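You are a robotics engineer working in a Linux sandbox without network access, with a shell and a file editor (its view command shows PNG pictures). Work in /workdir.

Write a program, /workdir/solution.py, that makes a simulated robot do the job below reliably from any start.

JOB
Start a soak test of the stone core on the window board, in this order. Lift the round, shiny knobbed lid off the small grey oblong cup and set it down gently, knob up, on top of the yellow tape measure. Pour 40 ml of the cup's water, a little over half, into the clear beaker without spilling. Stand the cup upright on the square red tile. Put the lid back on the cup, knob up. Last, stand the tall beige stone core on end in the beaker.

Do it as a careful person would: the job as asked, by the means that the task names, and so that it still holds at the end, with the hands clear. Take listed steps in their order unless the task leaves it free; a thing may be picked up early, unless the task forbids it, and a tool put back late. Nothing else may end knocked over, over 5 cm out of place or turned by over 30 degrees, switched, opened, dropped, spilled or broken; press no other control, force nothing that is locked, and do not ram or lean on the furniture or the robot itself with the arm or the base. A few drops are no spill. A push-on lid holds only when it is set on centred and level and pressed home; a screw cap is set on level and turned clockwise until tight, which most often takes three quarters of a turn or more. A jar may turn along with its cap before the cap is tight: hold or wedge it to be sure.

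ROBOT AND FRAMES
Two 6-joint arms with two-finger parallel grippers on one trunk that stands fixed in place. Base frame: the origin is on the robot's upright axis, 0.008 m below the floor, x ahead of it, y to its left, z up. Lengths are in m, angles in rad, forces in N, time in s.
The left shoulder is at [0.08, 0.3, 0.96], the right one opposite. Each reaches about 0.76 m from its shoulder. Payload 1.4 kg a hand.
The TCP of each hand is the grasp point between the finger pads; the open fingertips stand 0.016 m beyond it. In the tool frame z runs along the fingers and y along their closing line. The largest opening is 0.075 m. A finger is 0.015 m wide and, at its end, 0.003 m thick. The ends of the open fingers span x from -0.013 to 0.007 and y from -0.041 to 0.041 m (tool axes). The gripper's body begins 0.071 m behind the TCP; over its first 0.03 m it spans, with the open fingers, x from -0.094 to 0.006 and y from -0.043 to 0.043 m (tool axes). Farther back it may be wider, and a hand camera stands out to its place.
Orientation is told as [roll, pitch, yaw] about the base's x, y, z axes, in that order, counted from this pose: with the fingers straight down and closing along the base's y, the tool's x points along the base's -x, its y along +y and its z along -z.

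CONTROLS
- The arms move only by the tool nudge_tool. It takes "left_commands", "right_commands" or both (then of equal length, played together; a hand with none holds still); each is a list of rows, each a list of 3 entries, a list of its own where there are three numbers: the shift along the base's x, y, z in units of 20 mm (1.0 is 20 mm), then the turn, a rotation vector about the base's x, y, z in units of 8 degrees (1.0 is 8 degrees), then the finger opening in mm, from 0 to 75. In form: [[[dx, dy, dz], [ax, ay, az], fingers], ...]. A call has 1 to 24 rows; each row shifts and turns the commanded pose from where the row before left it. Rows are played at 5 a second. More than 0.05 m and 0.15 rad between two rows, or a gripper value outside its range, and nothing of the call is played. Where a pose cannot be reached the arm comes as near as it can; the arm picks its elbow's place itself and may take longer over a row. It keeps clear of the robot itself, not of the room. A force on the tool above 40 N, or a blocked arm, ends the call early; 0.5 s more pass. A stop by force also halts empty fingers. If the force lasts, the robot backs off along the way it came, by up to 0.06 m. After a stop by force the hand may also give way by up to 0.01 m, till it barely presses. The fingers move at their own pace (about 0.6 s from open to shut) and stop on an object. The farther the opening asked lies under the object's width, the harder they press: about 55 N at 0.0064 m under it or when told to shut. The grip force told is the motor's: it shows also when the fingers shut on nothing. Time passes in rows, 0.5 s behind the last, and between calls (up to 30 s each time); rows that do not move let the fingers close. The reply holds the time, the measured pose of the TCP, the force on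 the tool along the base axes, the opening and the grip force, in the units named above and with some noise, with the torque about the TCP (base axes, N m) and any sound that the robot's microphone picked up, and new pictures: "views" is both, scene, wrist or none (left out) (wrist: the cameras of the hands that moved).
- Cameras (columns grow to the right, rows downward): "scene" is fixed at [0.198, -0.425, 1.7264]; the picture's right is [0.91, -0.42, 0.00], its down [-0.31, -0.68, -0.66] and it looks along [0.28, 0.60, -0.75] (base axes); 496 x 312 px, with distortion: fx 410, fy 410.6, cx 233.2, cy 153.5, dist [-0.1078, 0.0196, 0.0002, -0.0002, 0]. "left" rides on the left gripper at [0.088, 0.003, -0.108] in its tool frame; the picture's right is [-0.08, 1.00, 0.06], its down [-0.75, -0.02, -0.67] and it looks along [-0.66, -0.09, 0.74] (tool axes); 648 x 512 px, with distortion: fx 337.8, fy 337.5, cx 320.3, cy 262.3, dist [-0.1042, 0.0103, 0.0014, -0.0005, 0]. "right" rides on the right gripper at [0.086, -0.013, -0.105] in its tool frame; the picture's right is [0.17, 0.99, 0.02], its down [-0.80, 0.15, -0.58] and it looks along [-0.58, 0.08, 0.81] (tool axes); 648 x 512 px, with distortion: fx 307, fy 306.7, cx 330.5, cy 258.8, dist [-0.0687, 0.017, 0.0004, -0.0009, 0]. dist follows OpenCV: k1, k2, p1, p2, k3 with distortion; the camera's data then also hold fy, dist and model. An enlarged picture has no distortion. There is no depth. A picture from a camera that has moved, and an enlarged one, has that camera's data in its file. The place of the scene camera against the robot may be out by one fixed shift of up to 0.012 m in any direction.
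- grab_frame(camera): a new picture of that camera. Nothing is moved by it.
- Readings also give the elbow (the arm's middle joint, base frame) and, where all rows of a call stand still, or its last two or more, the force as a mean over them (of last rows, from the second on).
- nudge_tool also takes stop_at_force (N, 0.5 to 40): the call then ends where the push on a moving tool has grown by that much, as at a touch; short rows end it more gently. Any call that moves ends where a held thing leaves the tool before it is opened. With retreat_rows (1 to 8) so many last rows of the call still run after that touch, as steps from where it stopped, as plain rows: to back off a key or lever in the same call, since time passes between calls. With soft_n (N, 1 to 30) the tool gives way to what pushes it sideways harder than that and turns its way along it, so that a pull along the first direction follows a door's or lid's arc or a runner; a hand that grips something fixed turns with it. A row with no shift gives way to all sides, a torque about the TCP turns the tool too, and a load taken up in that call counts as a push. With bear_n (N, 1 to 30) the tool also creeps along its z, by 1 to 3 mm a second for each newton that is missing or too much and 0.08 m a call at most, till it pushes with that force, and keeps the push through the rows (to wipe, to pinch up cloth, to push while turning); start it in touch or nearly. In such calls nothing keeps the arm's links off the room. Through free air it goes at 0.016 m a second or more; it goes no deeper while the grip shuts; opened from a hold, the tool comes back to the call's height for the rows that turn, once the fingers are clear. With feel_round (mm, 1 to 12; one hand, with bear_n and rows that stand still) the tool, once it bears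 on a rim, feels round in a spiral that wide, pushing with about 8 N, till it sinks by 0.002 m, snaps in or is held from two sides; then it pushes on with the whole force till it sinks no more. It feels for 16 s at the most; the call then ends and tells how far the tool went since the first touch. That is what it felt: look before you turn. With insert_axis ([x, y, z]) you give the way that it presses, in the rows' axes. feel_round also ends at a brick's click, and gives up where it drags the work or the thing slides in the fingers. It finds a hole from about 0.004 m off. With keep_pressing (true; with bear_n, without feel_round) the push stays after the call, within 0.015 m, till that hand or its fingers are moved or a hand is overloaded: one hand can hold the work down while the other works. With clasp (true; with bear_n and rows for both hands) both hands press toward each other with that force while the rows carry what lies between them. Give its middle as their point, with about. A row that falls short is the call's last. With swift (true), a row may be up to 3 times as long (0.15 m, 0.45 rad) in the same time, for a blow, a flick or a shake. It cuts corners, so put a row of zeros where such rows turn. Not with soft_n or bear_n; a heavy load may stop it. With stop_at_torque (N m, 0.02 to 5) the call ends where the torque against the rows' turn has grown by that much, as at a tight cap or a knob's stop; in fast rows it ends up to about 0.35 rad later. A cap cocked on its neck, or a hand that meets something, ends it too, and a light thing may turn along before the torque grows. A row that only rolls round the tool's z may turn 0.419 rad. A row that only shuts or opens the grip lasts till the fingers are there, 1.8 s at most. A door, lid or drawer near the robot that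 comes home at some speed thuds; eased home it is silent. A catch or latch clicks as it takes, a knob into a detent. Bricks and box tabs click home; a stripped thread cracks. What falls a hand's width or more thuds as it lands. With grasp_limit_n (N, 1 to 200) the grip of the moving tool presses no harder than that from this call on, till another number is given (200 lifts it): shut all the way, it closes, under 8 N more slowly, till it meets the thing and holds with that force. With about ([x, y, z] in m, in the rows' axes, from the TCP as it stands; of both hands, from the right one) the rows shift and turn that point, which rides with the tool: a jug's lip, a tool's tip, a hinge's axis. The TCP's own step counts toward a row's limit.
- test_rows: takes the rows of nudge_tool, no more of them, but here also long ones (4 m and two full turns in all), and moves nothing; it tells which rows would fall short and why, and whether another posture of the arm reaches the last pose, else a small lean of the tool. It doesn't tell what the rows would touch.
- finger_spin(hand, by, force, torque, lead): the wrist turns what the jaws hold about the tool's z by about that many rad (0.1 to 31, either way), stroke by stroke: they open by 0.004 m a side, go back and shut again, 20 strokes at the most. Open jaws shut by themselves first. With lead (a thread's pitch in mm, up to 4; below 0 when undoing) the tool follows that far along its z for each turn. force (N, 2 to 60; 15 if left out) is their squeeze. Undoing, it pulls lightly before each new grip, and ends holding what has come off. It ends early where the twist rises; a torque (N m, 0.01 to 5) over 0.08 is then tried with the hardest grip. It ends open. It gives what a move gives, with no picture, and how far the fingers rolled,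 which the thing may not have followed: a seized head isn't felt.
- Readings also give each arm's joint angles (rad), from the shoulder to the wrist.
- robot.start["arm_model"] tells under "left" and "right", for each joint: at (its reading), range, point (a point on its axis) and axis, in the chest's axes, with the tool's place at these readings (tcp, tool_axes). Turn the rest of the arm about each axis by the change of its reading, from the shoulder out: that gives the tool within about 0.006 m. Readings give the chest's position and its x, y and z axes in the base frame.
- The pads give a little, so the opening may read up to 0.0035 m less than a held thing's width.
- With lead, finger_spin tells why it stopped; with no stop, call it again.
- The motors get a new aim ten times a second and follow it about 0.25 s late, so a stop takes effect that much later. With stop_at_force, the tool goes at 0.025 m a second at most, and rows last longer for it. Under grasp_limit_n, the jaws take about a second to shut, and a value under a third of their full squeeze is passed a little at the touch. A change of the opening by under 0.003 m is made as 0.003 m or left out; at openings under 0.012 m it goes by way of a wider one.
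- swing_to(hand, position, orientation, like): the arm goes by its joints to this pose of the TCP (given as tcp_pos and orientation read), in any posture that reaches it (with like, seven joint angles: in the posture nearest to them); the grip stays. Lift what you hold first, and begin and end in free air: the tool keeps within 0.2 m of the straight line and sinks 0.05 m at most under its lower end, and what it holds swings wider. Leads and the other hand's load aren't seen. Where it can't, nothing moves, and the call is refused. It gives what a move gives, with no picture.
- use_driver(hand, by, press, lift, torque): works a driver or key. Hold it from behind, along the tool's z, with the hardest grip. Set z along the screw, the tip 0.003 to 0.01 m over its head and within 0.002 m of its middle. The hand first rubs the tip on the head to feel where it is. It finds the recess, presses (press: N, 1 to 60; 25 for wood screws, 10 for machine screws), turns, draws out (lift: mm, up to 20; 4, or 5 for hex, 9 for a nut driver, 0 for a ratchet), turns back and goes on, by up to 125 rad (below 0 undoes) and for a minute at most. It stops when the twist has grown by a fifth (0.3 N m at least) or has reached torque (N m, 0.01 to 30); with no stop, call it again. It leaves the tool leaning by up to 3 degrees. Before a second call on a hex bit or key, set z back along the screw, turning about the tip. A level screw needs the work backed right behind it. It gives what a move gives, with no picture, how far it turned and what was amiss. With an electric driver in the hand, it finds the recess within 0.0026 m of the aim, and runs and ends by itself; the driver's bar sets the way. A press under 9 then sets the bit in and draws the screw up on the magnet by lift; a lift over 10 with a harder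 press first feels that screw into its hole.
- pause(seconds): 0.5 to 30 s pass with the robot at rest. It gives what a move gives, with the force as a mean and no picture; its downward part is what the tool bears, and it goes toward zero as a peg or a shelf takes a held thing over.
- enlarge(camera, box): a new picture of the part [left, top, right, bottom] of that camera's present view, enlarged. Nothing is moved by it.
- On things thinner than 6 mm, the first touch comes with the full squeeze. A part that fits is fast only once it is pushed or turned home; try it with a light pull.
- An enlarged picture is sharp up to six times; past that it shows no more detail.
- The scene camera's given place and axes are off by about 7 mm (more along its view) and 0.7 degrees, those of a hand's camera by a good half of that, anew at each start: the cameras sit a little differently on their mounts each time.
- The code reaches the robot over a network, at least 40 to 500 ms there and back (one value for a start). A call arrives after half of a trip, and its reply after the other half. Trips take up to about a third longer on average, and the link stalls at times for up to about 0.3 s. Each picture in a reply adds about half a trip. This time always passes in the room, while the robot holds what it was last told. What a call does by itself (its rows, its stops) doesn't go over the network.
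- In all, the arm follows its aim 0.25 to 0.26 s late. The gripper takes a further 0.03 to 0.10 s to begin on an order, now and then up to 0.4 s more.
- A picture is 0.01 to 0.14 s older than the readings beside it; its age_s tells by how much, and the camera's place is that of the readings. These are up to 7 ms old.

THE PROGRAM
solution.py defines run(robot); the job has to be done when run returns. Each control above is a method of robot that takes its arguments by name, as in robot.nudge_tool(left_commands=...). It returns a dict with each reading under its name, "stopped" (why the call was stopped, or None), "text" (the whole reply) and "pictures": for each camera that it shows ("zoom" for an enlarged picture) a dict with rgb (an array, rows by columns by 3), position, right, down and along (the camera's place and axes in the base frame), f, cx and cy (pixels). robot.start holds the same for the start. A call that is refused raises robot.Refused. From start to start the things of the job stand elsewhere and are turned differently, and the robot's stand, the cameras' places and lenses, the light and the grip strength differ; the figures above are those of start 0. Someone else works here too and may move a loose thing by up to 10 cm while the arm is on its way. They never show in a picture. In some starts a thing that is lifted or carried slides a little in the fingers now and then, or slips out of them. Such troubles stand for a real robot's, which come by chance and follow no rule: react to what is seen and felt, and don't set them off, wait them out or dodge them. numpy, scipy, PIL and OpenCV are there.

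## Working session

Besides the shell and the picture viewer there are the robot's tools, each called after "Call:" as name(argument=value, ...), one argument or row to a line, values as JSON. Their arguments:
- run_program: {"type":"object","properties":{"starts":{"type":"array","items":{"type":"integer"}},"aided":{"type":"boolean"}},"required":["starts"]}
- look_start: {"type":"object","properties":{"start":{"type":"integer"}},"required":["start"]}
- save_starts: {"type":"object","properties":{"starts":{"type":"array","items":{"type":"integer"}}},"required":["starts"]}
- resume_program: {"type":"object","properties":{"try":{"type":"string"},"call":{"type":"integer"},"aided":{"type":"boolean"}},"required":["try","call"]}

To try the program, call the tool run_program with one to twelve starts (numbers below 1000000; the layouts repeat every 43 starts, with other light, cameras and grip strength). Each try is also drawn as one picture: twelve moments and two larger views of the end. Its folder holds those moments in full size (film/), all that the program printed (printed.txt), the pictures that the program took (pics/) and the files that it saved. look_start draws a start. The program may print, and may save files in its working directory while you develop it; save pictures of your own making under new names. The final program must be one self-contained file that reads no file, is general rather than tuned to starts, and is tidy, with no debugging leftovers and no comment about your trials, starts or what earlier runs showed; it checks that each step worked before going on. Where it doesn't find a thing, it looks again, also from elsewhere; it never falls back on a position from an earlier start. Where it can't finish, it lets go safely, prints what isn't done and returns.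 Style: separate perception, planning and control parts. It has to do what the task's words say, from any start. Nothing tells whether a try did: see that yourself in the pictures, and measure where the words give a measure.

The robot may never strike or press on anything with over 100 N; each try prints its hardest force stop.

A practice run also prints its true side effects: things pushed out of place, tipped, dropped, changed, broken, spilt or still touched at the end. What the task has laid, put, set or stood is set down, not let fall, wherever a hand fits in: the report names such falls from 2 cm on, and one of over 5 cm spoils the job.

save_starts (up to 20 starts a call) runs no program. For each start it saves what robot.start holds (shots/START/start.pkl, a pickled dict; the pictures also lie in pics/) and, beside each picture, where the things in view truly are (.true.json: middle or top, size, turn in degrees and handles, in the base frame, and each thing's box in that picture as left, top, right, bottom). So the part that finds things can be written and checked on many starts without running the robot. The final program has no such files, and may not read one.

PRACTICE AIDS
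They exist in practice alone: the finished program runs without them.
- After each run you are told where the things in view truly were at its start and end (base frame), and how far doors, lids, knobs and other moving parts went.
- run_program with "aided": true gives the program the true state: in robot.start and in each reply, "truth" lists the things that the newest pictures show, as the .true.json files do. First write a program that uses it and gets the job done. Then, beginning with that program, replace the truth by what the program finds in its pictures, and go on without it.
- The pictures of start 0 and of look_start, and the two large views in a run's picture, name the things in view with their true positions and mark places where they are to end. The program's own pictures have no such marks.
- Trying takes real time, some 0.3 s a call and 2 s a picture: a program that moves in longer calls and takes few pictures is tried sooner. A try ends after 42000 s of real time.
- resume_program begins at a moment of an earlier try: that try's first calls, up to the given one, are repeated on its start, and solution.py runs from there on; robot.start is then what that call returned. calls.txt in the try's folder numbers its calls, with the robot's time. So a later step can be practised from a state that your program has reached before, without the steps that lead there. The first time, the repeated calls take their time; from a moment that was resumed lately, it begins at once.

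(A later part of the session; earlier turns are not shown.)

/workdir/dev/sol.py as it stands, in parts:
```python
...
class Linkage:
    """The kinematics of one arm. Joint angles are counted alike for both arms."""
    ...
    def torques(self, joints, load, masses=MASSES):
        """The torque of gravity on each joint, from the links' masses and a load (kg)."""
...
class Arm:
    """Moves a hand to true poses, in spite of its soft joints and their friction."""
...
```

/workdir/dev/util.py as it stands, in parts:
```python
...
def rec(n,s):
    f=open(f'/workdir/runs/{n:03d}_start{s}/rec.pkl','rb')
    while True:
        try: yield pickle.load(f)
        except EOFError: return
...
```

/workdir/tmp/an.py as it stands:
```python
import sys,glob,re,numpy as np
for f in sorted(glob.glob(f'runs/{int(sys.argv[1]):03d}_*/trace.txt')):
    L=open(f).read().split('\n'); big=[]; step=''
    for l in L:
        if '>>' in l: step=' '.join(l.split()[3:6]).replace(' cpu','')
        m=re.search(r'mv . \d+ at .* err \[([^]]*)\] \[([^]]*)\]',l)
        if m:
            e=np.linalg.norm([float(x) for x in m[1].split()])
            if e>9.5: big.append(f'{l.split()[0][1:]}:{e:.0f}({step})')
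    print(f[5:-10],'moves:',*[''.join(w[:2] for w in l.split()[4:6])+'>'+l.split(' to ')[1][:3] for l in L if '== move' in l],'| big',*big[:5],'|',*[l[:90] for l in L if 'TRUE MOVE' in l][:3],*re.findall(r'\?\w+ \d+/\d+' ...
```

Call:
run_program(
  starts=[258,259,243,244,263,264,266,261],
  aided=true,
)

```text
start 258: the program ran to its end; ended at 224 s after 161 calls; force stops 0; side effects: none; picture: runs/030_start258/film.png
truly, at the start (base frame, m): plug middle [0.442, -0.056, 0.961], turned 100.0 degrees; tape measure middle [0.431, 0.08, 0.899], turned 145.0 degrees; gauging cup middle [0.442, -0.056, 0.91], turned 100.0 degrees; test beaker middle [0.55, 0.109, 0.918], turned 87.0 degrees; lifted quarry tile middle [0.505, 0.3, 0.883], turned 157.0 degrees; stone core middle [0.543, -0.148, 0.945], turned -9.0 degrees; yellow card middle [0.402, -0.178, 0.874], its own corners [[0.381, -0.148, 0.873], [0.374, -0.202, 0.873], [0.424, -0.208, 0.873], [0.43, -0.154, 0.873]], 100% lying open; scrap of red barrier tape middle [0.493, -0.242, 0.878], its own corners [[0.414, -0.227, 0.873], [0.421, -0.278, 0.877], [0.572, -0.258, 0.875], [0.567, -0.209, 0.873]], 81% lying open; tape measure hook middle [0.398, 0.103, 0.885], slid to -0.0 (shut 0.0, open 0.07); laser level middle [0.584, 0.573, 0.993], turned -111.0 degrees
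truly, at the end (base frame, m): plug middle [0.511, 0.3, 0.981], turned 139.0 degrees; tape measure middle [0.431, 0.08, 0.899], turned 145.0 degrees; gauging cup middle [0.511, 0.3, 0.93], turned -180.0 degrees; test beaker middle [0.55, 0.109, 0.918], turned 87.0 degrees; lifted quarry tile middle [0.505, 0.3, 0.883], turned 157.0 degrees; stone core middle [0.553, 0.108, 0.949], turned 14.0 degrees; yellow card middle [0.402, -0.178, 0.874], its own corners [[0.381, -0.148, 0.873], [0.374, -0.202, 0.873], [0.424, -0.208, 0.873], [0.43, -0.154, 0.873]], 100% lying open; laser level middle [0.584, 0.573, 0.993], turned -111.0 degrees; scrap of red barrier tape middle [0.493, -0.242, 0.878], its own corners [[0.414, -0.227, 0.873], [0.421, -0.278, 0.877], [0.572, -0.258, 0.875], [0.567, -0.209, 0.873]], 81% lying open; tape measure hook middle [0.398, 0.103, 0.885], slid to -0.0 (shut 0.0, open 0.07)
truly, parts that move: tape measure hook slides from 0 (shut) to 70 (open) mm: -0 at the start, -0 to -0 on the way, -0 at the end; laser level head turns from 0 (shut) to 360 (open) degrees: 0 at the start, 0 to 0 on the way, 0 at the end; laser level power button slides from 0 (shut) to 3 (open) mm: -0 at the start, -0 to -0 on the way, -0 at the end; front window right casement turns from 0 (shut) to 75 (open) degrees: 0 at the start, 0 to 0 on the way, 0 at the end
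Done: find the things
Done: set the lid on the tape measure
Poured 40.8 ml of 112.1 ml.
Done: pour 40 ml into the beaker and stand the cup on the tile
Done: put the lid back on the cup
Done: stand the core in the beaker
Done: check that all still stands in its place

start 259: the program ran to its end; ended at 236 s after 158 calls; force stops 0; side effects: none; picture: runs/030_start259/film.png
truly, at the start (base frame, m): plug middle [0.44, 0.013, 0.949], turned -112.0 degrees; tape measure middle [0.493, 0.134, 0.887], turned 108.0 degrees; gauging cup middle [0.44, 0.013, 0.898], turned -112.0 degrees; test beaker middle [0.515, 0.258, 0.905], turned -1.0 degrees; lifted quarry tile middle [0.465, 0.485, 0.87], turned -172.0 degrees; stone core middle [0.558, -0.023, 0.933], turned 1.0 degrees; yellow card middle [0.423, -0.098, 0.861], its own corners [[0.395, -0.074, 0.86], [0.401, -0.128, 0.86], [0.451, -0.123, 0.86], [0.445, -0.068, 0.86]], 100% lying open; scrap of red barrier tape middle [0.526, -0.14, 0.866], its own corners [[0.446, -0.143, 0.86], [0.464, -0.191, 0.864], [0.607, -0.137, 0.862], [0.59, -0.091, 0.86]], 81% lying open; laser level middle [0.428, 0.674, 0.981], turned -98.0 degrees
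truly, at the end (base frame, m): plug middle [0.467, 0.487, 0.969], turned -62.0 degrees; tape measure middle [0.493, 0.134, 0.887], turned 108.0 degrees; gauging cup middle [0.467, 0.487, 0.918], turned -110.0 degrees; test beaker middle [0.515, 0.258, 0.905], turned -1.0 degrees; lifted quarry tile middle [0.465, 0.485, 0.87], turned -172.0 degrees; stone core middle [0.518, 0.259, 0.937], turned 31.0 degrees; laser level middle [0.428, 0.674, 0.981], turned -98.0 degrees; tape measure hook middle [0.48, 0.173, 0.873], slid to -0.0 (shut 0.0, open 0.072)
truly, parts that move: tape measure hook slides from 0 (shut) to 72 (open) mm: -0 at the start, -0 to -0 on the way, -0 at the end; laser level head turns from 0 (shut) to 360 (open) degrees: 0 at the start, 0 to 0 on the way, 0 at the end; front window right casement turns from 0 (shut) to 75 (open) degrees: 0 at the start, 0 to 0 on the way, 0 at the end
Done: find the things
Done: set the lid on the tape measure
Poured 40.0 ml of 111.3 ml.
Done: pour 40 ml into the beaker and stand the cup on the tile
Done: put the lid back on the cup
Done: stand the core in the beaker
Done: check that all still stands in its place

start 243: the program ran to its end; ended at 249 s after 164 calls; force stops 0; side effects: none; picture: runs/030_start243/film.png
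truly, at the start (base frame, m): plug middle [0.584, 0.001, 0.953], turned -20.0 degrees; tape measure middle [0.686, 0.155, 0.893], turned 155.0 degrees; gauging cup middle [0.584, 0.001, 0.902], turned -139.0 degrees; test beaker middle [0.518, 0.243, 0.91], turned -96.0 degrees; lifted quarry tile middle [0.531, 0.422, 0.875], turned 44.0 degrees; stone core middle [0.698, -0.03, 0.937], turned 29.0 degrees; yellow card middle [0.563, -0.093, 0.866], its own corners [[0.535, -0.069, 0.865], [0.541, -0.124, 0.865], [0.591, -0.118, 0.865], [0.585, -0.063, 0.865]], 100% lying open; scrap of red barrier tape middle [0.667, -0.134, 0.871], its own corners [[0.586, -0.138, 0.865], [0.605, -0.186, 0.869], [0.747, -0.131, 0.867], [0.73, -0.085, 0.865]], 81% lying open
truly, at the end (base frame, m): plug middle [0.535, 0.422, 0.973], turned 19.0 degrees; tape measure middle [0.686, 0.155, 0.893], turned 155.0 degrees; gauging cup middle [0.536, 0.422, 0.922], turned -170.0 degrees; test beaker middle [0.518, 0.243, 0.91], turned -96.0 degrees; lifted quarry tile middle [0.531, 0.422, 0.875], turned 44.0 degrees; stone core middle [0.52, 0.244, 0.941], turned 29.0 degrees; laser level head middle [0.568, 0.678, 1.02], turned to 0.0 degrees (shut 0.0, open 360.0); laser level middle [0.563, 0.679, 0.986], turned -97.0 degrees
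truly, parts that move: tape measure hook slides from 0 (shut) to 75 (open) mm: -0 at the start, -0 to -0 on the way, -0 at the end; laser level head turns from 0 (shut) to 360 (open) degrees: 0 at the start, 0 to 0 on the way, 0 at the end; laser level power button slides from 0 (shut) to 3 (open) mm: -0 at the start, -0 to -0 on the way, -0 at the end; front window right casement turns from 0 (shut) to 75 (open) degrees: 0 at the start, 0 to 0 on the way, 0 at the end
Done: find the things
Done: set the lid on the tape measure
Poured 40.0 ml of 111.3 ml.
Done: pour 40 ml into the beaker and stand the cup on the tile
Done: put the lid back on the cup
Done: stand the core in the beaker
Done: check that all still stands in its place

start 244: the program ran to its end; ended at 235 s after 146 calls; force stops 0; side effects: none; picture: runs/030_start244/film.png
truly, at the start (base frame, m): plug middle [0.618, -0.089, 0.957], turned -179.0 degrees; tape measure middle [0.567, -0.003, 0.895], turned -175.0 degrees; gauging cup middle [0.618, -0.089, 0.906], turned -179.0 degrees; test beaker middle [0.574, 0.158, 0.913], turned -146.0 degrees; lifted quarry tile middle [0.651, 0.344, 0.878], turned 28.0 degrees; stone core middle [0.71, -0.023, 0.941], turned -150.0 degrees; scrap of red barrier tape middle [0.646, -0.233, 0.874], its own corners [[0.565, -0.223, 0.868], [0.576, -0.274, 0.872], [0.725, -0.244, 0.87], [0.716, -0.195, 0.868]], 81% lying open; tape measure hook middle [0.526, -0.007, 0.881], slid to -0.0 (shut 0.0, open 0.073); laser level middle [0.68, 0.586, 0.989], turned -107.0 degrees; laser level head middle [0.685, 0.584, 1.023], turned to 0.0 degrees (shut 0.0, open 360.0)
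truly, at the end (base frame, m): plug middle [0.655, 0.345, 0.977], turned -149.0 degrees; tape measure middle [0.568, -0.003, 0.895], turned -174.0 degrees; gauging cup middle [0.653, 0.345, 0.926], turned -180.0 degrees; test beaker middle [0.574, 0.158, 0.913], turned -146.0 degrees; lifted quarry tile middle [0.651, 0.344, 0.878], turned 28.0 degrees; stone core middle [0.578, 0.16, 0.945], turned -128.0 degrees
truly, parts that move: tape measure hook slides from 0 (shut) to 73 (open) mm: -0 at the start, -0 to -0 on the way, -0 at the end; laser level head turns from 0 (shut) to 360 (open) degrees: 0 at the start, 0 to 0 on the way, 0 at the end; laser level power button slides from 0 (shut) to 3 (open) mm: -0 at the start, -0 to -0 on the way, -0 at the end; front window right casement turns from 0 (shut) to 75 (open) degrees: 0 at the start, 0 to 0 on the way, 0 at the end
Done: find the things
Done: set the lid on the tape measure
Poured 39.2 ml of 111.3 ml.
Done: pour 40 ml into the beaker and stand the cup on the tile
Done: put the lid back on the cup
Done: stand the core in the beaker
Done: check that all still stands in its place

start 263: the program ran to its end; ended at 252 s after 165 calls; force stops 0; side effects: none; picture: runs/030_start263/film.png
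truly, at the start (base frame, m): plug middle [0.42, -0.052, 0.953], turned 55.0 degrees; tape measure middle [0.412, 0.109, 0.892], turned -178.0 degrees; gauging cup middle [0.42, -0.052, 0.902], turned 55.0 degrees; test beaker middle [0.541, 0.081, 0.91], turned -155.0 degrees; lifted quarry tile middle [0.49, 0.391, 0.875], turned 40.0 degrees; stone core middle [0.549, -0.102, 0.937], turned -70.0 degrees; yellow card middle [0.362, -0.142, 0.866], its own corners [[0.339, -0.113, 0.865], [0.335, -0.167, 0.865], [0.384, -0.172, 0.865], [0.389, -0.117, 0.865]], 100% lying open; scrap of red barrier tape middle [0.455, -0.203, 0.871], its own corners [[0.376, -0.19, 0.865], [0.384, -0.241, 0.869], [0.535, -0.216, 0.867], [0.527, -0.167, 0.865]], 81% lying open; tape measure hook middle [0.371, 0.107, 0.877], slid to -0.0 (shut 0.0, open 0.071); laser level head middle [0.52, 0.613, 1.02], turned to 0.0 degrees (shut 0.0, open 360.0); laser level middle [0.515, 0.615, 0.986], turned -109.0 degrees; laser level power button middle [0.451, 0.636, 0.907], slid to -0.0 (shut 0.0, open 0.003)
truly, at the end (base frame, m): plug middle [0.494, 0.395, 0.973], turned 116.0 degrees; tape measure middle [0.412, 0.109, 0.892], turned -178.0 degrees; gauging cup middle [0.494, 0.393, 0.922], turned 10.0 degrees; test beaker middle [0.54, 0.081, 0.91], turned -155.0 degrees; lifted quarry tile middle [0.49, 0.391, 0.875], turned 40.0 degrees; stone core middle [0.541, 0.079, 0.941], turned -71.0 degrees; laser level head middle [0.52, 0.613, 1.02], turned to 0.0 degrees (shut 0.0, open 360.0); laser level middle [0.515, 0.615, 0.986], turned -109.0 degrees; yellow card middle [0.362, -0.142, 0.866], its own corners [[0.339, -0.113, 0.865], [0.335, -0.167, 0.865], [0.384, -0.172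, 0.865], [0.389, -0.117, 0.865]], 100% lying open; scrap of red barrier tape middle [0.455, -0.203, 0.871], its own corners [[0.376, -0.19, 0.865], [0.384, -0.241, 0.869], [0.535, -0.216, 0.867], [0.527, -0.167, 0.865]], 81% lying open; tape measure hook middle [0.371, 0.107, 0.877], slid to -0.0 (shut 0.0, open 0.071); offcut of red cord middle [0.499, 0.71, 0.87]
truly, parts that move: tape measure hook slides from 0 (shut) to 71 (open) mm: -0 at the start, -0 to -0 on the way, -0 at the end; laser level head turns from 0 (shut) to 360 (open) degrees: 0 at the start, 0 to 0 on the way, 0 at the end; laser level power button slides from 0 (shut) to 3 (open) mm: -0 at the start, -0 to -0 on the way, -0 at the end; front window right casement turns from 0 (shut) to 75 (open) degrees: 0 at the start, 0 to 0 on the way, 0 at the end
Done: find the things
Done: set the lid on the tape measure
Poured 40.8 ml of 112.1 ml.
Done: pour 40 ml into the beaker and stand the cup on the tile
Done: put the lid back on the cup
Done: stand the core in the beaker
Done: check that all still stands in its place

start 264: the program ran to its end; ended at 300 s after 181 calls; force stops 0; side effects: none; picture: runs/030_start264/film.png
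truly, at the start (base frame, m): plug middle [0.593, -0.08, 0.948], turned 33.0 degrees; tape measure middle [0.596, 0.055, 0.886], turned -155.0 degrees; gauging cup middle [0.593, -0.08, 0.897], turned 33.0 degrees; test beaker middle [0.622, 0.164, 0.905], turned -82.0 degrees; lifted quarry tile middle [0.582, 0.359, 0.87], turned 175.0 degrees; stone core middle [0.703, -0.152, 0.932], turned 104.0 degrees; yellow card middle [0.528, -0.192, 0.861], its own corners [[0.504, -0.164, 0.86], [0.501, -0.219, 0.86], [0.551, -0.221, 0.86], [0.554, -0.166, 0.86]], 100% lying open; scrap of red barrier tape middle [0.623, -0.25, 0.866], its own corners [[0.543, -0.24, 0.86], [0.554, -0.29, 0.864], [0.703, -0.26, 0.862], [0.694, -0.211, 0.86]], 81% lying open; tape measure hook middle [0.559, 0.037, 0.872], slid to -0.0 (shut 0.0, open 0.071); laser level power button middle [0.589, 0.589, 0.902], slid to -0.0 (shut 0.0, open 0.003); laser level middle [0.654, 0.57, 0.981], turned -107.0 degrees
truly, at the end (base frame, m): plug middle [0.587, 0.358, 0.968], turned 54.0 degrees; tape measure middle [0.596, 0.055, 0.886], turned -155.0 degrees; gauging cup middle [0.584, 0.357, 0.917], turned 18.0 degrees; test beaker middle [0.622, 0.164, 0.905], turned -82.0 degrees; lifted quarry tile middle [0.582, 0.359, 0.87], turned 175.0 degrees; stone core middle [0.624, 0.163, 0.936], turned 153.0 degrees; laser level power button middle [0.589, 0.589, 0.902], slid to -0.0 (shut 0.0, open 0.003)
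truly, parts that move: tape measure hook slides from 0 (shut) to 71 (open) mm: -0 at the start, -0 to -0 on the way, -0 at the end; laser level power button slides from 0 (shut) to 3 (open) mm: -0 at the start, -0 to -0 on the way, -0 at the end; laser level head turns from 0 (shut) to 360 (open) degrees: 0 at the start, 0 to 0 on the way, 0 at the end; front window right casement turns from 0 (shut) to 75 (open) degrees: 0 at the start, 0 to 0 on the way, 0 at the end
Done: find the things
Done: set the lid on the tape measure
Poured 37.6 ml of 109.8 ml.
Done: pour 40 ml into the beaker and stand the cup on the tile
Done: put the lid back on the cup
Done: stand the core in the beaker
Done: check that all still stands in its place

start 266: the program ran to its end; ended at 233 s after 159 calls; force stops 0; side effects: none; picture: runs/030_start266/film.png
truly, at the start (base frame, m): plug middle [0.522, 0.103, 0.956], turned -130.0 degrees; tape measure middle [0.392, 0.124, 0.895], turned -35.0 degrees; gauging cup middle [0.522, 0.103, 0.905], turned -130.0 degrees; test beaker middle [0.518, 0.232, 0.913], turned 5.0 degrees; lifted quarry tile middle [0.482, 0.367, 0.878], turned -170.0 degrees; stone core middle [0.561, -0.041, 0.94], turned -62.0 degrees; yellow card middle [0.4, -0.075, 0.869], its own corners [[0.375, -0.048, 0.868], [0.376, -0.103, 0.868], [0.426, -0.102, 0.868], [0.425, -0.047, 0.868]], 100% lying open; laser level middle [0.464, 0.695, 0.989], turned -102.0 degrees
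truly, at the end (base frame, m): plug middle [0.485, 0.371, 0.976], turned -110.0 degrees; tape measure middle [0.392, 0.124, 0.895], turned -35.0 degrees; gauging cup middle [0.485, 0.369, 0.925], turned -170.0 degrees; test beaker middle [0.518, 0.232, 0.913], turned 5.0 degrees; lifted quarry tile middle [0.482, 0.367, 0.878], turned -170.0 degrees; stone core middle [0.521, 0.23, 0.944], turned -62.0 degrees; laser level head middle [0.469, 0.694, 1.023], turned to 0.0 degrees (shut 0.0, open 360.0); laser level middle [0.464, 0.695, 0.989], turned -102.0 degrees
truly, parts that move: front window right casement turns from 0 (shut) to 75 (open) degrees: 0 at the start, 0 to 0 on the way, 0 at the end; tape measure hook slides from 0 (shut) to 73 (open) mm: -0 at the start, -0 to -0 on the way, -0 at the end; laser level head turns from 0 (shut) to 360 (open) degrees: 0 at the start, 0 to 0 on the way, 0 at the end
Done: find the things
Done: set the lid on the tape measure
Poured 40.0 ml of 112.1 ml.
Done: pour 40 ml into the beaker and stand the cup on the tile
Done: put the lid back on the cup
Done: stand the core in the beaker
Done: check that all still stands in its place

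start 261: the program ran to its end; ended at 239 s after 152 calls; force stops 0; side effects: none; picture: runs/030_start261/film.png
truly, at the start (base frame, m): plug middle [0.545, 0.077, 0.963], turned 87.0 degrees; tape measure middle [0.447, 0.041, 0.902], turned 22.0 degrees; gauging cup middle [0.545, 0.077, 0.912], turned 87.0 degrees; test beaker middle [0.42, 0.247, 0.92], turned -151.0 degrees; lifted quarry tile middle [0.439, 0.467, 0.885], turned 180.0 degrees; stone core middle [0.579, -0.026, 0.947], turned -7.0 degrees; yellow card middle [0.405, -0.095, 0.876], its own corners [[0.377, -0.07, 0.875], [0.382, -0.124, 0.875], [0.432, -0.12, 0.875], [0.427, -0.065, 0.875]], 100% lying open; scrap of red barrier tape middle [0.507, -0.139, 0.88], its own corners [[0.427, -0.14, 0.875], [0.444, -0.188, 0.879], [0.588, -0.138, 0.877], [0.572, -0.091, 0.875]], 81% lying open; laser level middle [0.425, 0.677, 0.995], turned -99.0 degrees; laser level head middle [0.43, 0.676, 1.03], turned to 0.0 degrees (shut 0.0, open 360.0); tape measure hook middle [0.485, 0.057, 0.887], slid to -0.0 (shut 0.0, open 0.073); offcut of red cord middle [0.404, 0.771, 0.88]
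truly, at the end (base frame, m): plug middle [0.441, 0.47, 0.983], turned 96.0 degrees; tape measure middle [0.447, 0.041, 0.902], turned 22.0 degrees; gauging cup middle [0.441, 0.47, 0.932], turned 41.0 degrees; test beaker middle [0.42, 0.247, 0.92], turned -151.0 degrees; lifted quarry tile middle [0.439, 0.467, 0.885], turned 180.0 degrees; stone core middle [0.423, 0.246, 0.951], turned -18.0 degrees; laser level head middle [0.43, 0.676, 1.03], turned to 0.0 degrees (shut 0.0, open 360.0); laser level middle [0.425, 0.677, 0.995], turned -99.0 degrees
truly, parts that move: laser level head turns from 0 (shut) to 360 (open) degrees: 0 at the start, 0 to 0 on the way, 0 at the end; tape measure hook slides from 0 (shut) to 73 (open) mm: -0 at the start, -0 to -0 on the way, -0 at the end; front window right casement turns from 0 (shut) to 75 (open) degrees: 0 at the start, 0 to 0 on the way, 0 at the end; laser level power button slides from 0 (shut) to 3 (open) mm: -0 at the start, -0 to -0 on the way, -0 at the end
Done: find the things
Done: set the lid on the tape measure
Poured 40.8 ml of 112.1 ml.
Done: pour 40 ml into the beaker and stand the cup on the tile
Done: put the lid back on the cup
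Done: stand the core in the beaker
Done: check that all still stands in its place
```

```bash
cd /workdir; OMP_NUM_THREADS=1 python3 tmp/an.py 30 | cut -c1-200; python3 dev/build.py; wc -l solution.py; awk 'length>100' solution.py; grep -n -i -E "truth|open\(|pickle|debug|TODO|run 0|trial|start [0-9]|earlier run" solution.py; python3 - <<'E'
import ast,collections,re
src=open('/workdir/solution.py').read(); t=ast.parse(src)
words=collections.Counter(re.findall(r'[A-Za-z_]\w*',src))
defs=set()
for n in ast.walk(t):
    if isinstance(n,(ast.FunctionDef,ast.ClassDef)): defs.add(n.name)
    elif isinstance(n,ast.Name) and isinstance(n.ctx,ast.Store): defs.add(n.id)
    elif isinstance(n,ast.Attribute) and isinstance(n.ctx,ast.Store): defs.add(n.attr)
    elif isinstance(n,ast.alias): defs.add(n.asname or n.name)
    elif isinstance(n,ast.arg): defs.add(n.arg)
loads=set()
for n in ast.walk(t):
    if isinstance(n,ast.Name) and isinstance(n.ctx,ast.Load): loads.add(n.id)
    elif isinstance(n,ast.Attribute) and isinstance(n.ctx,ast.Load): loads.add(n.attr)
print('unused',sorted(defs-loads))
for f in ast.walk(t):
    if isinstance(f,ast.FunctionDef):
        st={n.id for n in ast.walk(f) if isinstance(n,ast.Name) and isinstance(n.ctx,ast.Store)}|{a.arg for a in f.args.args}
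        ld={n.id for n in ast.walk(f) if isinstance(n,ast.Name) and isinstance(n.ctx,ast.Load)}
        if st-ld-{'_','self','cls'}: print(f.name,st-ld-{'_','self','cls'})
import builtins
print('undefined',sorted({n.id for n in ast.walk(t) if isinstance(n,ast.Name) and isinstance(n.ctx,ast.Load)}-defs-set(dir(builtins))))
E
cat src/35_board.py src/40_finding.py
```

```text
030_start243 moves: leli>tap ricu>spo ricu>spo lecu>til leli>cup leco>bea | big |
030_start244 moves: rili>tap rili>tap lecu>til leli>cup rico>bea | big 118:13(right take core) |
030_start258 moves: leli>tap ricu>spo lecu>spo lecu>til leli>cup leco>bea | big |
030_start259 moves: leli>tap ricu>spo ricu>spo lecu>til leli>cup leco>bea | big |
030_start261 moves: leli>tap lecu>spo lecu>til leli>cup leco>bea | big 128:10(left inspect beaker) |
030_start263 moves: leli>tap ricu>spo ricu>spo lecu>til leli>cup leco>bea | big 137:13(left inspect beaker) 140:11(left inspect beaker) |
030_start264 moves: leli>tap ricu>spo ricu>spo lecu>til leli>cup rico>spo leco>bea | big 139:13(right take core) 158:14(left take core) |
030_start266 moves: leli>tap ricu>spo ricu>spo lecu>til leli>cup leco>bea | big |
2274 solution.py
unused ['_']
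spot {'score'}
undefined ['trouble']
# ======================================================================================
# Perception: the board's pattern as the measure for cameras and arms
# ======================================================================================

class Chart:
    """A raster of a level plane in front of the robot: columns along x, rows along y."""

    CORNER, EXTENT = np.array([0.22, -0.45]), np.array([0.64, 1.12])

    def __init__(self, step):
        self.step = step
        self.size = tuple(np.round(self.EXTENT / step).astype(int).tolist())

    def places(self, cells, height):
        """The points at (column, row) pairs."""
        return np.insert(self.CORNER + (cells + 0.5) * self.step, 2, height, axis=-1)

    def cells(self, points):
        """The (column, row) pairs of points."""
        return (points[..., :2] - self.CORNER) / self.step - 0.5

    def plane(self, height):
        """The points of all cells."""
        return self.places(np.dstack(np.meshgrid(*map(np.arange, self.size))), height)

    def draw(self, view, image, height, screens=()):
        """An image of a view as it looks from above on a plane, and where the plane shows."""
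        points = Chart(0.008).plane(height)
        steep = view.eye[2] - height > 0.2 * norm(points - view.eye, axis=-1)
        seen = np.float32(steep & view.sees(points, screens))
        pixels = cv2.resize(np.float32(view.project(points)), self.size)
        return sample(image, pixels), cv2.resize(seen, self.size) > 0.999


FINE, COARSE = Chart(0.001), Chart(0.002)


def overhead_grain(views, height, doubt=0.5):
    """The views' mean grain on a level plane: only edges that lie in it stay sharp.

    The doubt weakens it where few views show the plane; where none does, it is zero.
    """
    total, count = 0, doubt
    for view in views:
        tones, seen = COARSE.draw(view, view.tones, height)
        seen = cv2.erode(np.float32(seen), None)[..., None]
        total, count = total + grain(tones, 0.8) * seen, count + seen
    return total / count


class Pattern:
    """The fine pattern of the board from above, and where it is known."""

    HALF = 10

    def __init__(self, image, known):
        self.image, self.known = image, known

    @classmethod
    def of(cls, view, height, screens=()):
        tones, seen = FINE.draw(view, view.tones.mean(2), height, screens)
        fine = cv2.GaussianBlur(tones, (0, 0), 1) - cv2.GaussianBlur(tones, (0, 0), 4)
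        return cls(np.uint8(np.clip(128 + 400 * fine, 0, 255)), seen)

    def match(self, other, reach):
        """Cells of this pattern, and the cells at most reach away where the other shows them."""
        size = 2 * self.HALF + 1
        shared = cv2.erode(np.uint8(self.known & other.known), np.ones((size, size)), borderValue=0)
        stride = max(10, int(np.sqrt(shared.sum() / 400)))
        padded = cv2.copyMakeBorder(other.image, *[reach] * 4, cv2.BORDER_REPLICATE)
        pairs = []
        for y, x in np.argwhere(shared[::stride, ::stride]) * stride - self.HALF:
            peak = self._peak(cv2.matchTemplate(
                padded[y:y + size + 2 * reach, x:x + size + 2 * reach],
                self.image[y:y + size, x:x + size], cv2.TM_CCOEFF_NORMED))
            if peak is not None:
                pairs.append([[x, y], peak + [x, y] - reach])
        pairs = np.reshape(pairs, (-1, 2, 2)) + self.HALF
        if len(pairs) >= 15:
            agree = cv2.findHomography(pairs[:, 0], pairs[:, 1], cv2.RANSAC, 1.2)[1]
            pairs = pairs[agree.ravel() > 0]
        return (pairs[:, 0], pairs[:, 1]) if len(pairs) >= 15 else None

    @staticmethod
    def _peak(scores):
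        _, best, _, (x, y) = cv2.minMaxLoc(scores)
        if best < 0.65 or min(x, y) == 0 or max(x, y) == len(scores) - 1:
            return None
        (a, b, c), (d, e, f), (g, h, i) = scores[y - 1:y + 2, x - 1:x + 2].tolist()
        skew = (c + g - a - i) / 4
        curvature = np.array([[2 * e - d - f, skew], [skew, 2 * e - b - h]])
        least, most = np.linalg.eigvalsh(curvature)
        if least < max(0.01, 0.08 * most):
            return None
        return [x, y] + np.linalg.solve(curvature, [(f - d) / 2, (h - b) / 2])

    def agrees(self, other):
        """Where both patterns show the same."""
        first, second = (np.float32(pattern.image) - 128 for pattern in (self, other))
        both, one, two = (cv2.blur(a * b, (17, 17))
                          for a, b in ((first, second), (first, first), (second, second)))
        return self.known & other.known & (both > 0.35 * (one + two) + 7)


def estimate(values, covariance, misfit, rounds):
    """Update values and their covariance so that the misfits (rows of two) become small."""
    root, taken = np.linalg.cholesky(covariance), np.zeros(len(values))
    for _ in range(rounds):
        now = values + root @ taken
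        errors = misfit(now)
        slopes = np.array([(misfit(now + 1e-3 * step) - errors).ravel() / 1e-3 for step in root.T])
        sizes = norm(errors, axis=1)
        weighted = slopes * np.repeat(1 / (1 + (sizes / np.median(sizes) / 3)**2), 2)
        matrix = np.eye(len(values)) + weighted @ slopes.T
        taken = taken - np.linalg.solve(matrix, taken + weighted @ errors.ravel())
    return values + root @ taken, root @ inv(matrix) @ root.T


def calibrate_mount(views):
    """Find how a hand's camera sits, from the fingers that all its views show alike."""
    view = views[0].carried_to(np.eye(4))
    view.rgb = sum(np.float32(each.rgb) for each in views) / len(views)
    opening = view.posture.opening
    chains = [chain for edges in FINGER_EDGES for chain in both_fingers(edges, opening)]
    outline = edge_points([(chain[:-1], chain[1:], 0) for chain in chains], 0.0015)
    fit = OutlineFitter(lambda eye: outline, [view], np.eye(6) * 0.004, None).fit(np.eye(4))
    if fit.score < 0.4:
        raise Trouble("the hand's camera doesn't show its fingers")
    mount = inv(fit.pose) @ nudged(np.eye(4), view.errors.values[ArmErrors.MOUNT])
    view.errors.values[ArmErrors.MOUNT] = step_between(np.eye(4), mount)


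# From the front edge of the board to the dust sheet before the window.
BOARD_DEPTH = 0.266


class Board:
    """The board's height, pattern and extent, from views of one hand, whose errors come with it."""

    def __init__(self, views, height):
        self.height = height
        errors = views[0].errors
        prior = np.r_[errors.values, height], np.diag(np.r_[errors.SPREAD, 0.04]**2)
        self._adopt(views, prior[0])
        for reach, apart in ((36, 2), (6, len(views))):
            links = self._links(views, reach, apart)
            if len(links) < 4:
                raise Trouble("the window board isn't in sight")
            values, covariance = estimate(*prior, partial(self._misfit, views, links), 5)
            self._adopt(views, values)
            errors.covariance = covariance[:-1, :-1]
        self.frame = self._corner(views)
        self.pattern = self._mosaic(views)

    def _adopt(self, views, values):
        views[0].errors.values, self.height = values[:-1], values[-1]
        for view in views:
            view.place()

    def _links(self, views, reach, apart):
        """Pairs of views, with rays of the first and pixels of the second to the same spots."""
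        patterns, links = [Pattern.of(view, self.height) for view in views], []
        for i, j in combinations(range(len(views)), 2):
            cells = patterns[i].match(patterns[j], reach) if j - i <= apart else None
            if cells:
                first, second = (view.project(FINE.places(spots, self.height))
                                 for view, spots in zip((views[i], views[j]), cells))
                links.append((views[i], views[i].lens.rays(first), views[j], second))
        return links

    def _misfit(self, views, links, values):
        self._adopt(views, values)
        return np.vstack([second.project(first.cast(rays, self.height)) - pixels
                          for first, rays, second, pixels in links]) / 3

    def _corner(self, views):
        """A frame at the right end of the board's front edge, with y along that edge."""
        edges = overhead_grain(views, self.height)
        xs, ys = np.arange(0.2, 0.65, 0.002), np.arange(-0.5, 0.5, 0.004)
        lines = np.dstack(np.meshgrid(xs, ys, self.height))

        def strengths(rotation):
            found = sample(edges, COARSE.cells(lines @ rotation.T)) @ doubled(rotation[:, 0])
            return cv2.blur(found, (3, 1)).sum(0)

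        rotation = max(about(2, np.arange(-15, 15, 0.3) * DEG),
                       key=lambda each: strengths(each).max())
        front = lines[ys < 0, strengths(rotation).argmax()] @ rotation.T
        found = sample(overhead_grain(views, self.height, 0.001), COARSE.cells(front[None]))[0]
        # The edge begins behind a stretch that is in view and shows none.
        evidence = np.cumsum((found @ doubled(rotation[:, 0]) - 0.8) * found.any(1))
        stretch = 15
        end = stretch + (2 * evidence[stretch:] - evidence[:-stretch]).argmin()
        return pose(front[end], rotation)

    def covers(self, points, border=0.0):
        """Whether points lie over the board."""
        x, y, _ = np.moveaxis(apply(inv(self.frame), points), -1, 0)
        return (x > border) & (x < BOARD_DEPTH - border) & (y > 0.4 * x + border)

    def _mosaic(self, views):
        """Blend the views where they agree: there the board lies bare."""
        patterns = [Pattern.of(view, self.height) for view in views]
        votes = np.zeros((len(views), *FINE.size[::-1]), np.uint8)
        for i, j in combinations(range(len(views)), 2):
            votes[[i, j]] += patterns[i].agrees(patterns[j])
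        total = votes.sum(0, dtype=np.float32)
        image = sum(np.float32(pattern.image) * count for pattern, count in zip(patterns, votes))
        return Pattern(np.uint8((image + 0.128) / (total + 0.001)),
                       (total >= 2) & self.covers(FINE.plane(self.height)))

    def align(self, view, screens, reach=10):
        """Correct the errors of a view's camera by the part of the board that it shows."""
        view.place()
        cells = self.pattern.match(Pattern.of(view, self.height, screens), reach)
        if cells is None:
            return False
        spots, seeming = (FINE.places(each, self.height) for each in cells)
        pixels, errors = view.project(seeming), view.errors

        def misfit(values):
            errors.values = values
            view.place()
            return (view.project(spots) - pixels) / 2

        errors.values, errors.covariance = estimate(
            errors.values, errors.covariance + np.diag(errors.DRIFT**2), misfit, 3)
        view.place()
        return True
# ======================================================================================
# Perception: finding the things
# ======================================================================================

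def stencil(mark, yaw):
    """The grain of a turned ring, to lay over the overhead grain."""
    corners = mark @ about(2, yaw).T
    points, tangents, _ = edge_points([(corners, np.roll(corners, -1, 0), 0)], 0.0005)
    half = int(abs(corners[:, :2]).max() / COARSE.step) + 3
    columns, rows = np.round(points[:, :2] / COARSE.step).astype(int).T + half
    directions = doubled(tangents).mean(0) - doubled(tangents)
    image = np.zeros((2 * half + 1, 2 * half + 1, 2), np.float32)
    np.add.at(image, (rows, columns), directions / len(points))
    return cv2.GaussianBlur(image, (0, 0), 0.6)


def spot(shape, views, foot, area, count):
    """The likeliest poses of an upright shape with its foot at a height, by its marks."""
    yaws = [0] if shape.round else np.arange(0, 180, 7.5) * DEG
    scores = np.zeros((len(yaws), *area.shape), np.float32)
    for mark in shape.rings(shape.marks):
        edges = cv2.split(overhead_grain(views, foot + mark[0, 2]))
        for score, yaw in zip(scores, yaws):
            for image, kernel in zip(edges, cv2.split(stencil(mark, yaw))):
                score += cv2.filter2D(image, -1, kernel, borderType=cv2.BORDER_CONSTANT)
    best = scores.max(0)
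    rows, columns = np.nonzero(area & (best == cv2.dilate(best, np.ones((9, 9)))))
    return [pose(COARSE.places(np.array([columns[k], rows[k]]), foot),
                 about(2, yaws[scores[:, rows[k], columns[k]].argmax()]))
            for k in np.argsort(-best[rows, columns])[:count]]


def spot_round(shape, view, places, screens, count):
    """The likeliest poses of a round shape at the places, by its whole outline in one view."""
    places = places[view.lens.frames(view.project(places + shape.height / 2 * UP))]
    if len(places):
        frames = pose(places, about(2, bearing(places - view.eye)))
        points, tangents, _ = shape.outline(apply(inv(frames), view.eye).mean(0))
        points, tips = (apply(frames, each[::3]) for each in (points, points + tangents))
        found = sample(grain(view.tones, 2), view.project(points))
        found = (found * doubled(view.normals(points, tips - points))).sum(2)
        scores = (found * view.sees(points, screens)).sum(1)
        for _ in range(count):
            yield frames[scores.argmax()]
            scores[norm(places - places[scores.argmax()], axis=1) < 0.012] = -np.inf


def gauge(view, cup):
    """The water in the upright cup by the highest waterline in a view, and how clear that is."""
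    freedoms = np.diag([0.001, 0.001, 0.001, 0.002, 0.002, 0.01])
    frame = OutlineFitter(cup.shape.outline, [view], freedoms).refine(cup.pose).pose
    levels, scores = np.arange(HOLLOW.FLOOR + 0.001, 0.6 * HOLLOW.RIM, 0.0002), []
    for level in levels:
        corners = HOLLOW.waterline(level)
        points, tangents, shades = edge_points([(corners, np.roll(corners, -1, 0), -1)], 0.001)
        seen = HOLLOW.shows(apply(inv(frame), view.eye), points) & view.sees(apply(frame, points))
        scores.append(0)
        if seen.sum() >= 15:
            outline = apply(frame, points[seen]), tangents[seen] @ frame[:3, :3].T, shades[seen]
            probe = EdgeProbe(view, outline, 4)
            telling = probe.slopes(cup.foot, np.eye(6)[[2]])[:, 0]**2
            scores[-1] = np.average(probe.nearest(np.zeros(seen.sum()), 1.2)[1], weights=telling)
    peaks = find_peaks(scores, height=max(0.2, 0.6 * max(scores)), prominence=0.05)[0]
    return (HOLLOW.volume(levels[peaks[-1]]), scores[peaks[-1]]) if len(peaks) else (0.0, 0.0)


def slides(view, shape, grip, count):
    """The likeliest poses of a shape that has slid far between the fingers."""
    def score(frame):
        points, tangents, _ = shape.outline(apply(inv(frame), view.eye))
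        points, tangents = apply(frame, points), tangents @ frame[:3, :3].T
        return len(points) and np.mean(
            sample(edges, view.project(points)[None]) * doubled(view.normals(points, tangents)))

    edges, up = grain(view.tones, 4), grip[:3, 2]
    ahead, down, tilt = grid(np.arange(-0.018, 0.019, 0.006), np.arange(-0.012, 0.029, 0.004),
                             np.arange(-24, 25, 4) * DEG)
    moved = shifted(grip, np.outer(ahead, np.cross([0, 1, 0], up)) - np.outer(down, up))
    return sorted(pose(rotation=about(1, tilt)) @ moved, key=score)[-count:]


def seat(view, thing, grip):
    """A held thing's pose in the tool frame: as it was, unless a view shows that it slid.

    None if it doesn't show near there.
    """
    view, shape = view.carried_to(np.eye(4)), thing.shape
    freedoms = np.diag([0.004, 0.0005, 0.004, 0.015, 0.06, 0.015])
    freedoms[3:, :3] = np.cross(freedoms[3:, 3:], grip[:3, 3])
    fitter = OutlineFitter(shape.outline, [view], freedoms)
    fit = fitter.fit(grip)
    if fit.merit < 0.4:
        far = max(map(fitter.fit, slides(view, shape, grip, 8)), key=lambda each: each.merit)
        fit = far if far.merit > fit.merit + 0.13 else fit
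    if fit.merit < (0.15 if shape is LID else 0.25):
        return None
    # An edge is easily taken for its neighbour: the less clear a fit, the more it has to gain.
    unmoved = OutlineFitter(shape.outline, [view], freedoms / 15).refine(grip)
    return fit.pose if unmoved.merit < fit.merit**2 else grip


class Scene:
    """The things on the board, kept up to date from every view."""

    def __init__(self, board):
        self.board = board
        self.tile = Thing("tile", TILE, 0.85)
        self.core = Thing("core", CORE, 0.7, mass=0.68)
        self.tape = Thing("tape measure", TAPE, 0.64)
        self.beaker = Thing("beaker", BEAKER, 0.48)
        self.lid = Thing("lid", LID, 0.6, mass=0.09)
        self.cup = Thing("cup", CUP, 0.55, mass=0.16)
        self.things = [self.lid, self.cup, self.tape, self.core, self.beaker, self.tile]

    def screens(self, *ignored):
        """What may hide a thing."""
        return [solid for thing in self.things
                if not (thing.missing or thing in ignored or thing is self.beaker)
                for solid in thing.solids()]

    def obstacles(self, *ignored):
        """What a hand has to keep clear of."""
        frame, tall = self.board.frame, (-0.4, 0.9)
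        left = max(apply(inv(frame) @ thing.pose, thing.shape.corners)[:, 1].max()
                   for thing in self.things)
        board = box((-0.005, 0.5), (0, 1.4), (-0.4, 0))
        window = box((BOARD_DEPTH, 0.6), (0, 1.4), tall)
        reveal = np.r_[box([0.06], (-0.7, 0.03), tall), box([0.3], (-0.7, 0.14), tall)]
        clutter = box((0.02, 0.3), (left + 0.005, 1.4), (0, 0.27))
        solids = [Solid(apply(frame, part)) for part in (board, window, reveal, clutter)]
        for thing in self.things:
            if thing.missing:
                solids.append(self._whereabouts(thing))
            elif thing not in ignored:
                solids += thing.solids()
        return solids

    def _whereabouts(self, thing):
        """Where a missing thing may stand: near its last place, or without one all over."""
        heights = 0, thing.shape.height
        if thing.foot.any():
            return Solid(thing.foot + np.vstack([ring(z, 0.13, count=12) for z in heights]))
        return Solid(apply(self.board.frame, box((0, BOARD_DEPTH), (0, 1.4), heights)))

    def overlooks(self, eyes, thing):
        """Whether camera places are high enough to tell a thing from a window frame."""
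        return eyes[..., 2] > self.board.height + thing.shape.height + 0.02

    def discover(self, views):
        """Find all things in views from all round, and the size of the tape measure."""
        tape = self.tape
        for tape.shape in (TAPE.scaled(1.0), TAPE.scaled(1.08), TAPE):
            for thing in [self.beaker, *self.things]:
                if thing.missing:
                    self.find(thing, views)
        if not tape.missing:
            fits = {}
            for tape.shape in map(TAPE.scaled, np.arange(0.94, 1.13, 0.015)):
                fits[tape.shape] = self._fitter(tape, views).refine(self._grounded(tape))
            tape.shape = max(fits, key=lambda shape: fits[shape].score)
            tape.pose = fits[tape.shape].pose

    def find(self, thing, views):
        """Look for a thing at its last place and all over the board; tell whether it was found."""
        if not self.overlooks(views[-1].eye, thing):
            return False
        fitter = self._fitter(thing, views)
        if thing is not self.core and not self.beaker.missing:
            # The beaker's edges mustn't pass for those of something behind it.
            fitter.screens += self.beaker.solids()
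        area = self.board.covers(COARSE.plane(self.board.height), 0.005)
        fits = [fitter.refine(frame) for foot in self._footings(thing)
                for frame in spot(thing.shape, views, foot, area, 3)]
        fits.append(fitter.fit(self._grounded(thing)))
        if thing is self.core and len(views) == 1:
            places = Chart(0.006).plane(self.board.height)
            places = places[self.board.covers(places, 0.02)]
            fits += map(fitter.fit, spot_round(CORE, views[0], places, fitter.screens, 6))
        fits = [fit for fit in fits if fit.shown > 0.5 and fit.support > thing.least]
        if thing is self.lid:
            knob = self._fitter(replace(thing, shape=KNOB), views)
            fits = [fit for fit in fits if knob.refine(fit.pose).support > 0.45]
        if fits:
            thing.pose, thing.missing = max(fits, key=lambda fit: fit.score).pose, False
        return bool(fits)

    def update(self, view, held=None):
        """Learn from a new view; gives the things that it showed."""
        self.board.align(view, self.screens())
        seen = [thing for thing in self.things if thing is not held and self.check(thing, view)]
        off = self.lid.foot - self.tape.top
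        if not self.lid.missing and self.lid is not held and abs(off[2]) < 0.002:
            # The tape measure hardly shows under the lid, which marks its place instead.
            self.tape.pose = shifted(self.tape.pose, off * (norm(off) > 0.025))
            self.tape.missing = False
        return seen

    def check(self, thing, view):
        """Follow a thing in a view; tell whether it was seen."""
        if thing.missing:
            return self.find(thing, [view])
        fit = self._fitter(thing, [view]).fit(self._grounded(thing))
        # A far or low view tells little about how far off a thing stands.
        sight = thing.foot - view.eye
        doubt = 1 - min(0.5 * sight[2] / (sight @ sight), 1, key=abs)**2
        away = about(2, bearing(sight))[:, 0]
        frame = shifted(fit.pose, doubt * away * (away @ (thing.foot - fit.pose[:3, 3])))
        in_place = norm(frame[:3, 3] - thing.foot) < 0.007
        least = thing.least - in_place * (0.12 + doubt * max(thing.least - 0.5, 0))
        if fit.shown > (0.3 if in_place else 0.5) and fit.support > least:
            if fit.shown > 0.36:
                thing.pose = frame
            return True
        # An outline of which only parallel sides show has no support, however clear they are.
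        thing.missing = fit.shown > 0.5 and not (in_place and fit.score > 0.55)
        return thing.missing and self.find(thing, [view])

    def _fitter(self, thing, views):
        freedoms = np.diag([0.005, 0.005, 0.0003, 0, 0, 0 if thing.shape.round else 0.08])
        return OutlineFitter(thing.shape.outline, views, freedoms, self.screens(thing))

    def _footings(self, thing):
        """The heights at which a thing may stand."""
        tile, cup = TILE.height, CUP.height
        rises = {self.lid: [cup, self.tape.shape.height, tile + cup, 0, tile],
                 self.cup: [0, tile], self.core: [0, BEAKER_FLOOR]}
        return self.board.height + np.array(rises.get(thing, [0]))

    def _grounded(self, thing):
        """A thing's pose, set upright on the nearest footing."""
        footings = self._footings(thing)
        foot = footings[abs(footings - thing.foot[2]).argmin()]
        return pose([*thing.foot[:2], foot], about(2, bearing(thing.pose[:3, 0])))
```

```bash
cd /workdir; sed -n '/^\[131 /,/^\[150 /p' runs/030_start263/trace.txt | grep -v align | cut -c1-170; echo; sed -n '/^\[156 /,/^\[166 /p' runs/030_start264/trace.txt | grep "mv " | cut -c1-170
```

```text
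[131 206s]    mv l 1 at [ 536 -105  994] err [-0.3 -0.9 -0. ] [ 0.1  0.  -0.2] open 55.0
[132 208s]    mv l 4 at [ 536 -105  994] err [-0.8  1.7  4.7] [0.2 0.2 0.2] open 55.0
[133 210s]    mv l 5 at [ 536 -105 1019] err [ 0.2  1.9 -2.5] [0.2 0.  0.3] open 55.0
[134 210s]    look H:core 67/97 [ 0.3  0.  -0.7][-0.   0.  -0.1]
[134 210s]      vs truth core [-12  -2   1] tilt 0.2/0
[135 212s]    mv l 4 at [ 536 -105 1034] err [-1.   2.9 -7.9] [1.1 0.9 0.3] open 55.0
[136 212s]    look H:core 68/97 [ 0.3  0.  -0.6][ 0.  -0.  -0.1]
[136 212s]      vs truth core [-13  -3   1] tilt 1.4/1
[136 212s] >> left put cpu 27
[136 212s] >> left inspect beaker cpu 27
[137 216s]    mv l 13 at [ 368    4 1040] err [ -2.4   3.5 -12.8] [ 1.8  1.4 -0.4] open 55.0
[138 216s]    look H:core 68/97 [ 0.3 -0.  -0.7][-0.2 -0.  -0.2] +tape 46/90 [ 0.2 -0.4  0.2] +beak 92/87 [-0.3  1.3  0.4]
[138 216s]      vs truth tape [-14  -4   1] beak [-13  -3   2] core [-11  -2   2] tilt 2.3/2
[139 219s]    mv l 13 at [ 528   77 1108] err [ 0.2  0.3 -6.3] [0.1 0.8 0.1] open 55.0
[140 221s]    mv l 3 at [ 528   77 1103] err [ -0.3   1.  -11.3] [ 0.5  1.6 -0.2] open 55.0
[141 221s]    look H:core 67/97 [ 0.4  0.1 -0.8][-0.2  0.2 -0.2]
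[141 221s]      vs truth core [-13  -4   2] tilt 1.7/2
[142 222s]    mv l 1 at [ 528   77 1103] err [-0.1  1.  -7.5] [0.6 0.9 0.2] open 55.0
[143 223s]    mv l 1 at [ 528   77 1103] err [-0.3 -2.3  2.2] [-0.2 -0.3 -0.3] open 55.0
[144 224s]    mv l 1 at [ 528   77 1103] err [-2.1 -0.3 -0.5] [-0.1  0.4 -0.3] open 55.0
[145 225s]    mv l 1 at [ 528   77 1103] err [0.6 0.8 5.3] [-0.1 -0.6  0.1] open 55.0
[146 226s]    mv l 1 at [ 528   77 1103] err [1.  1.4 1.2] [-0.2 -0.3  0.6] open 55.0
[147 228s]    mv l 6 at [ 528   77 1063] err [-0.4  1.3 -8.6] [0.6 1.  0.6] open 55.0
[148 228s]    look H:core 67/97 [ 0.5  0.1 -0.9][-0.2  0.2 -0.2] .beak 21/84 [-1.  -1.7  0. ]
[148 228s]      vs truth core [-13  -5   2] tilt 1.2/1
[149 229s]    mv l 1 at [ 528   77 1063] err [ 0.1 -0.3 -3.1] [-0.1  0.5 -0.1] open 55.0
[150 230s]    mv l 1 at [ 528   77 1063] err [-0.1  0.4  1.5] [ 0.1 -0.  -0. ] open 55.0

[156 260s]    mv l 1 at [586 -91 984] err [0.1 0.3 1.4] [ 0.1 -0.1  0.2] open 55.1
[157 261s]    mv l 4 at [586 -91 984] err [-0.2 -0.2 -0.7] [0.2 0.4 0.4] open 55.1
[158 263s]    mv l 5 at [ 586  -91 1009] err [ -0.7   0.7 -13.7] [0.9 1.3 0.3] open 55.1
[160 266s]    mv l 10 at [ 586  -91 1095] err [0.5 0.1 4.2] [-0.4 -0.4  0.3] open 55.1
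[162 271s]    mv l 17 at [450 108 990] err [0.4 0.1 0.1] [ 0.1  0.1 -0.1] open 55.1
[164 275s]    mv l 15 at [ 636  168 1098] err [-0.8  0.4  2.9] [-0.2 -0.1  0.2] open 55.1
[165 276s]    mv l 3 at [ 636  168 1093] err [-0.2  0.1  3.5] [-0.1 -0.3  0. ] open 55.1
```

```bash
cd /workdir; sed -n 1,200p dev/util.py | grep -n -A12 "def calls\|def arm" | head -50; cat > tmp/w1.py <<'E'
import sys,glob,re; sys.path.insert(0,'/workdir/dev')
from util import *
import pickle
np.set_printoptions(precision=2,suppress=True,linewidth=200)
out=[]
for d in sorted(glob.glob('runs/02[5-9]_start*')+glob.glob('runs/030_start*')):
    f=open(d+'/rec.pkl','rb'); rows=[]; L={}
    while True:
        try: name,k,r=pickle.load(f)
        except EOFError: break
        if name=='start': L={s:Linkage(r,s) for s in('left','right')}
        if name=='joints':
            if k['load']>.35:
                lk=L[k['side']]; j=k['read']; sg=Arm.SOFTNESS*lk.torques(j,1.0,np.zeros(4))
                rows.append(dict(k,sg=sg,lk=lk))
            elif rows: out.append((d,rows)); rows=[]
pickle.dump(out,open('tmp/w1.pkl','wb'))
for d,rows in out:
    est=[]
    for k in rows[:7]:
        given=k['read']-k['cmd']+Arm.LAG*k['way']; sag=k['sg']-Arm.DRAG*abs(k['sg'])*k['way']
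        est.append(given@sag/(sag@sag))
    print(d[5:],rows[0]['side'][0],np.array(est))
E
OMP_NUM_THREADS=1 python3 tmp/w1.py
```

```text
87:def arm(s,side):
88-    import sol,types
89-    return sol.Hand(types.SimpleNamespace(start=start(s%43)),side)
90-def rec(n,s):
91-    f=open(f'/workdir/runs/{n:03d}_start{s}/rec.pkl','rb')
92-    while True:
93-        try: yield pickle.load(f)
94-        except EOFError: return
95:def calls(n,s,lo=0,hi=10**6):
96-    i=-1
97-    for name,k,r in rec(n,s):
98-        if name!='joints': i+=1
99-        if i>hi: return
100-        if i>=lo: yield i,name,k,r
101-class Replay:
102-    """feeds a run's recorded replies to a (slightly) changed program"""
103-    Refused=KeyError
104-    def __init__(s,n,st,stop=10**6): s.it=((a,b,c) for a,b,c in rec(n,st) if a!='joints'); s.start=next(s.it)[2]; s.n=0; s.stop=stop; s.truth={}
105-    def __getattr__(s,name):
106-        def call(**k):
107-            if s.n>=s.stop: raise StopIterationTraceback (most recent call last):
  File "/workdir/tmp/w1.py", line 11, in <module>
    if name=='start': L={s:Linkage(r,s) for s in('left','right')}
                           ^^^^^^^
NameError: name 'Linkage' is not defined
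```

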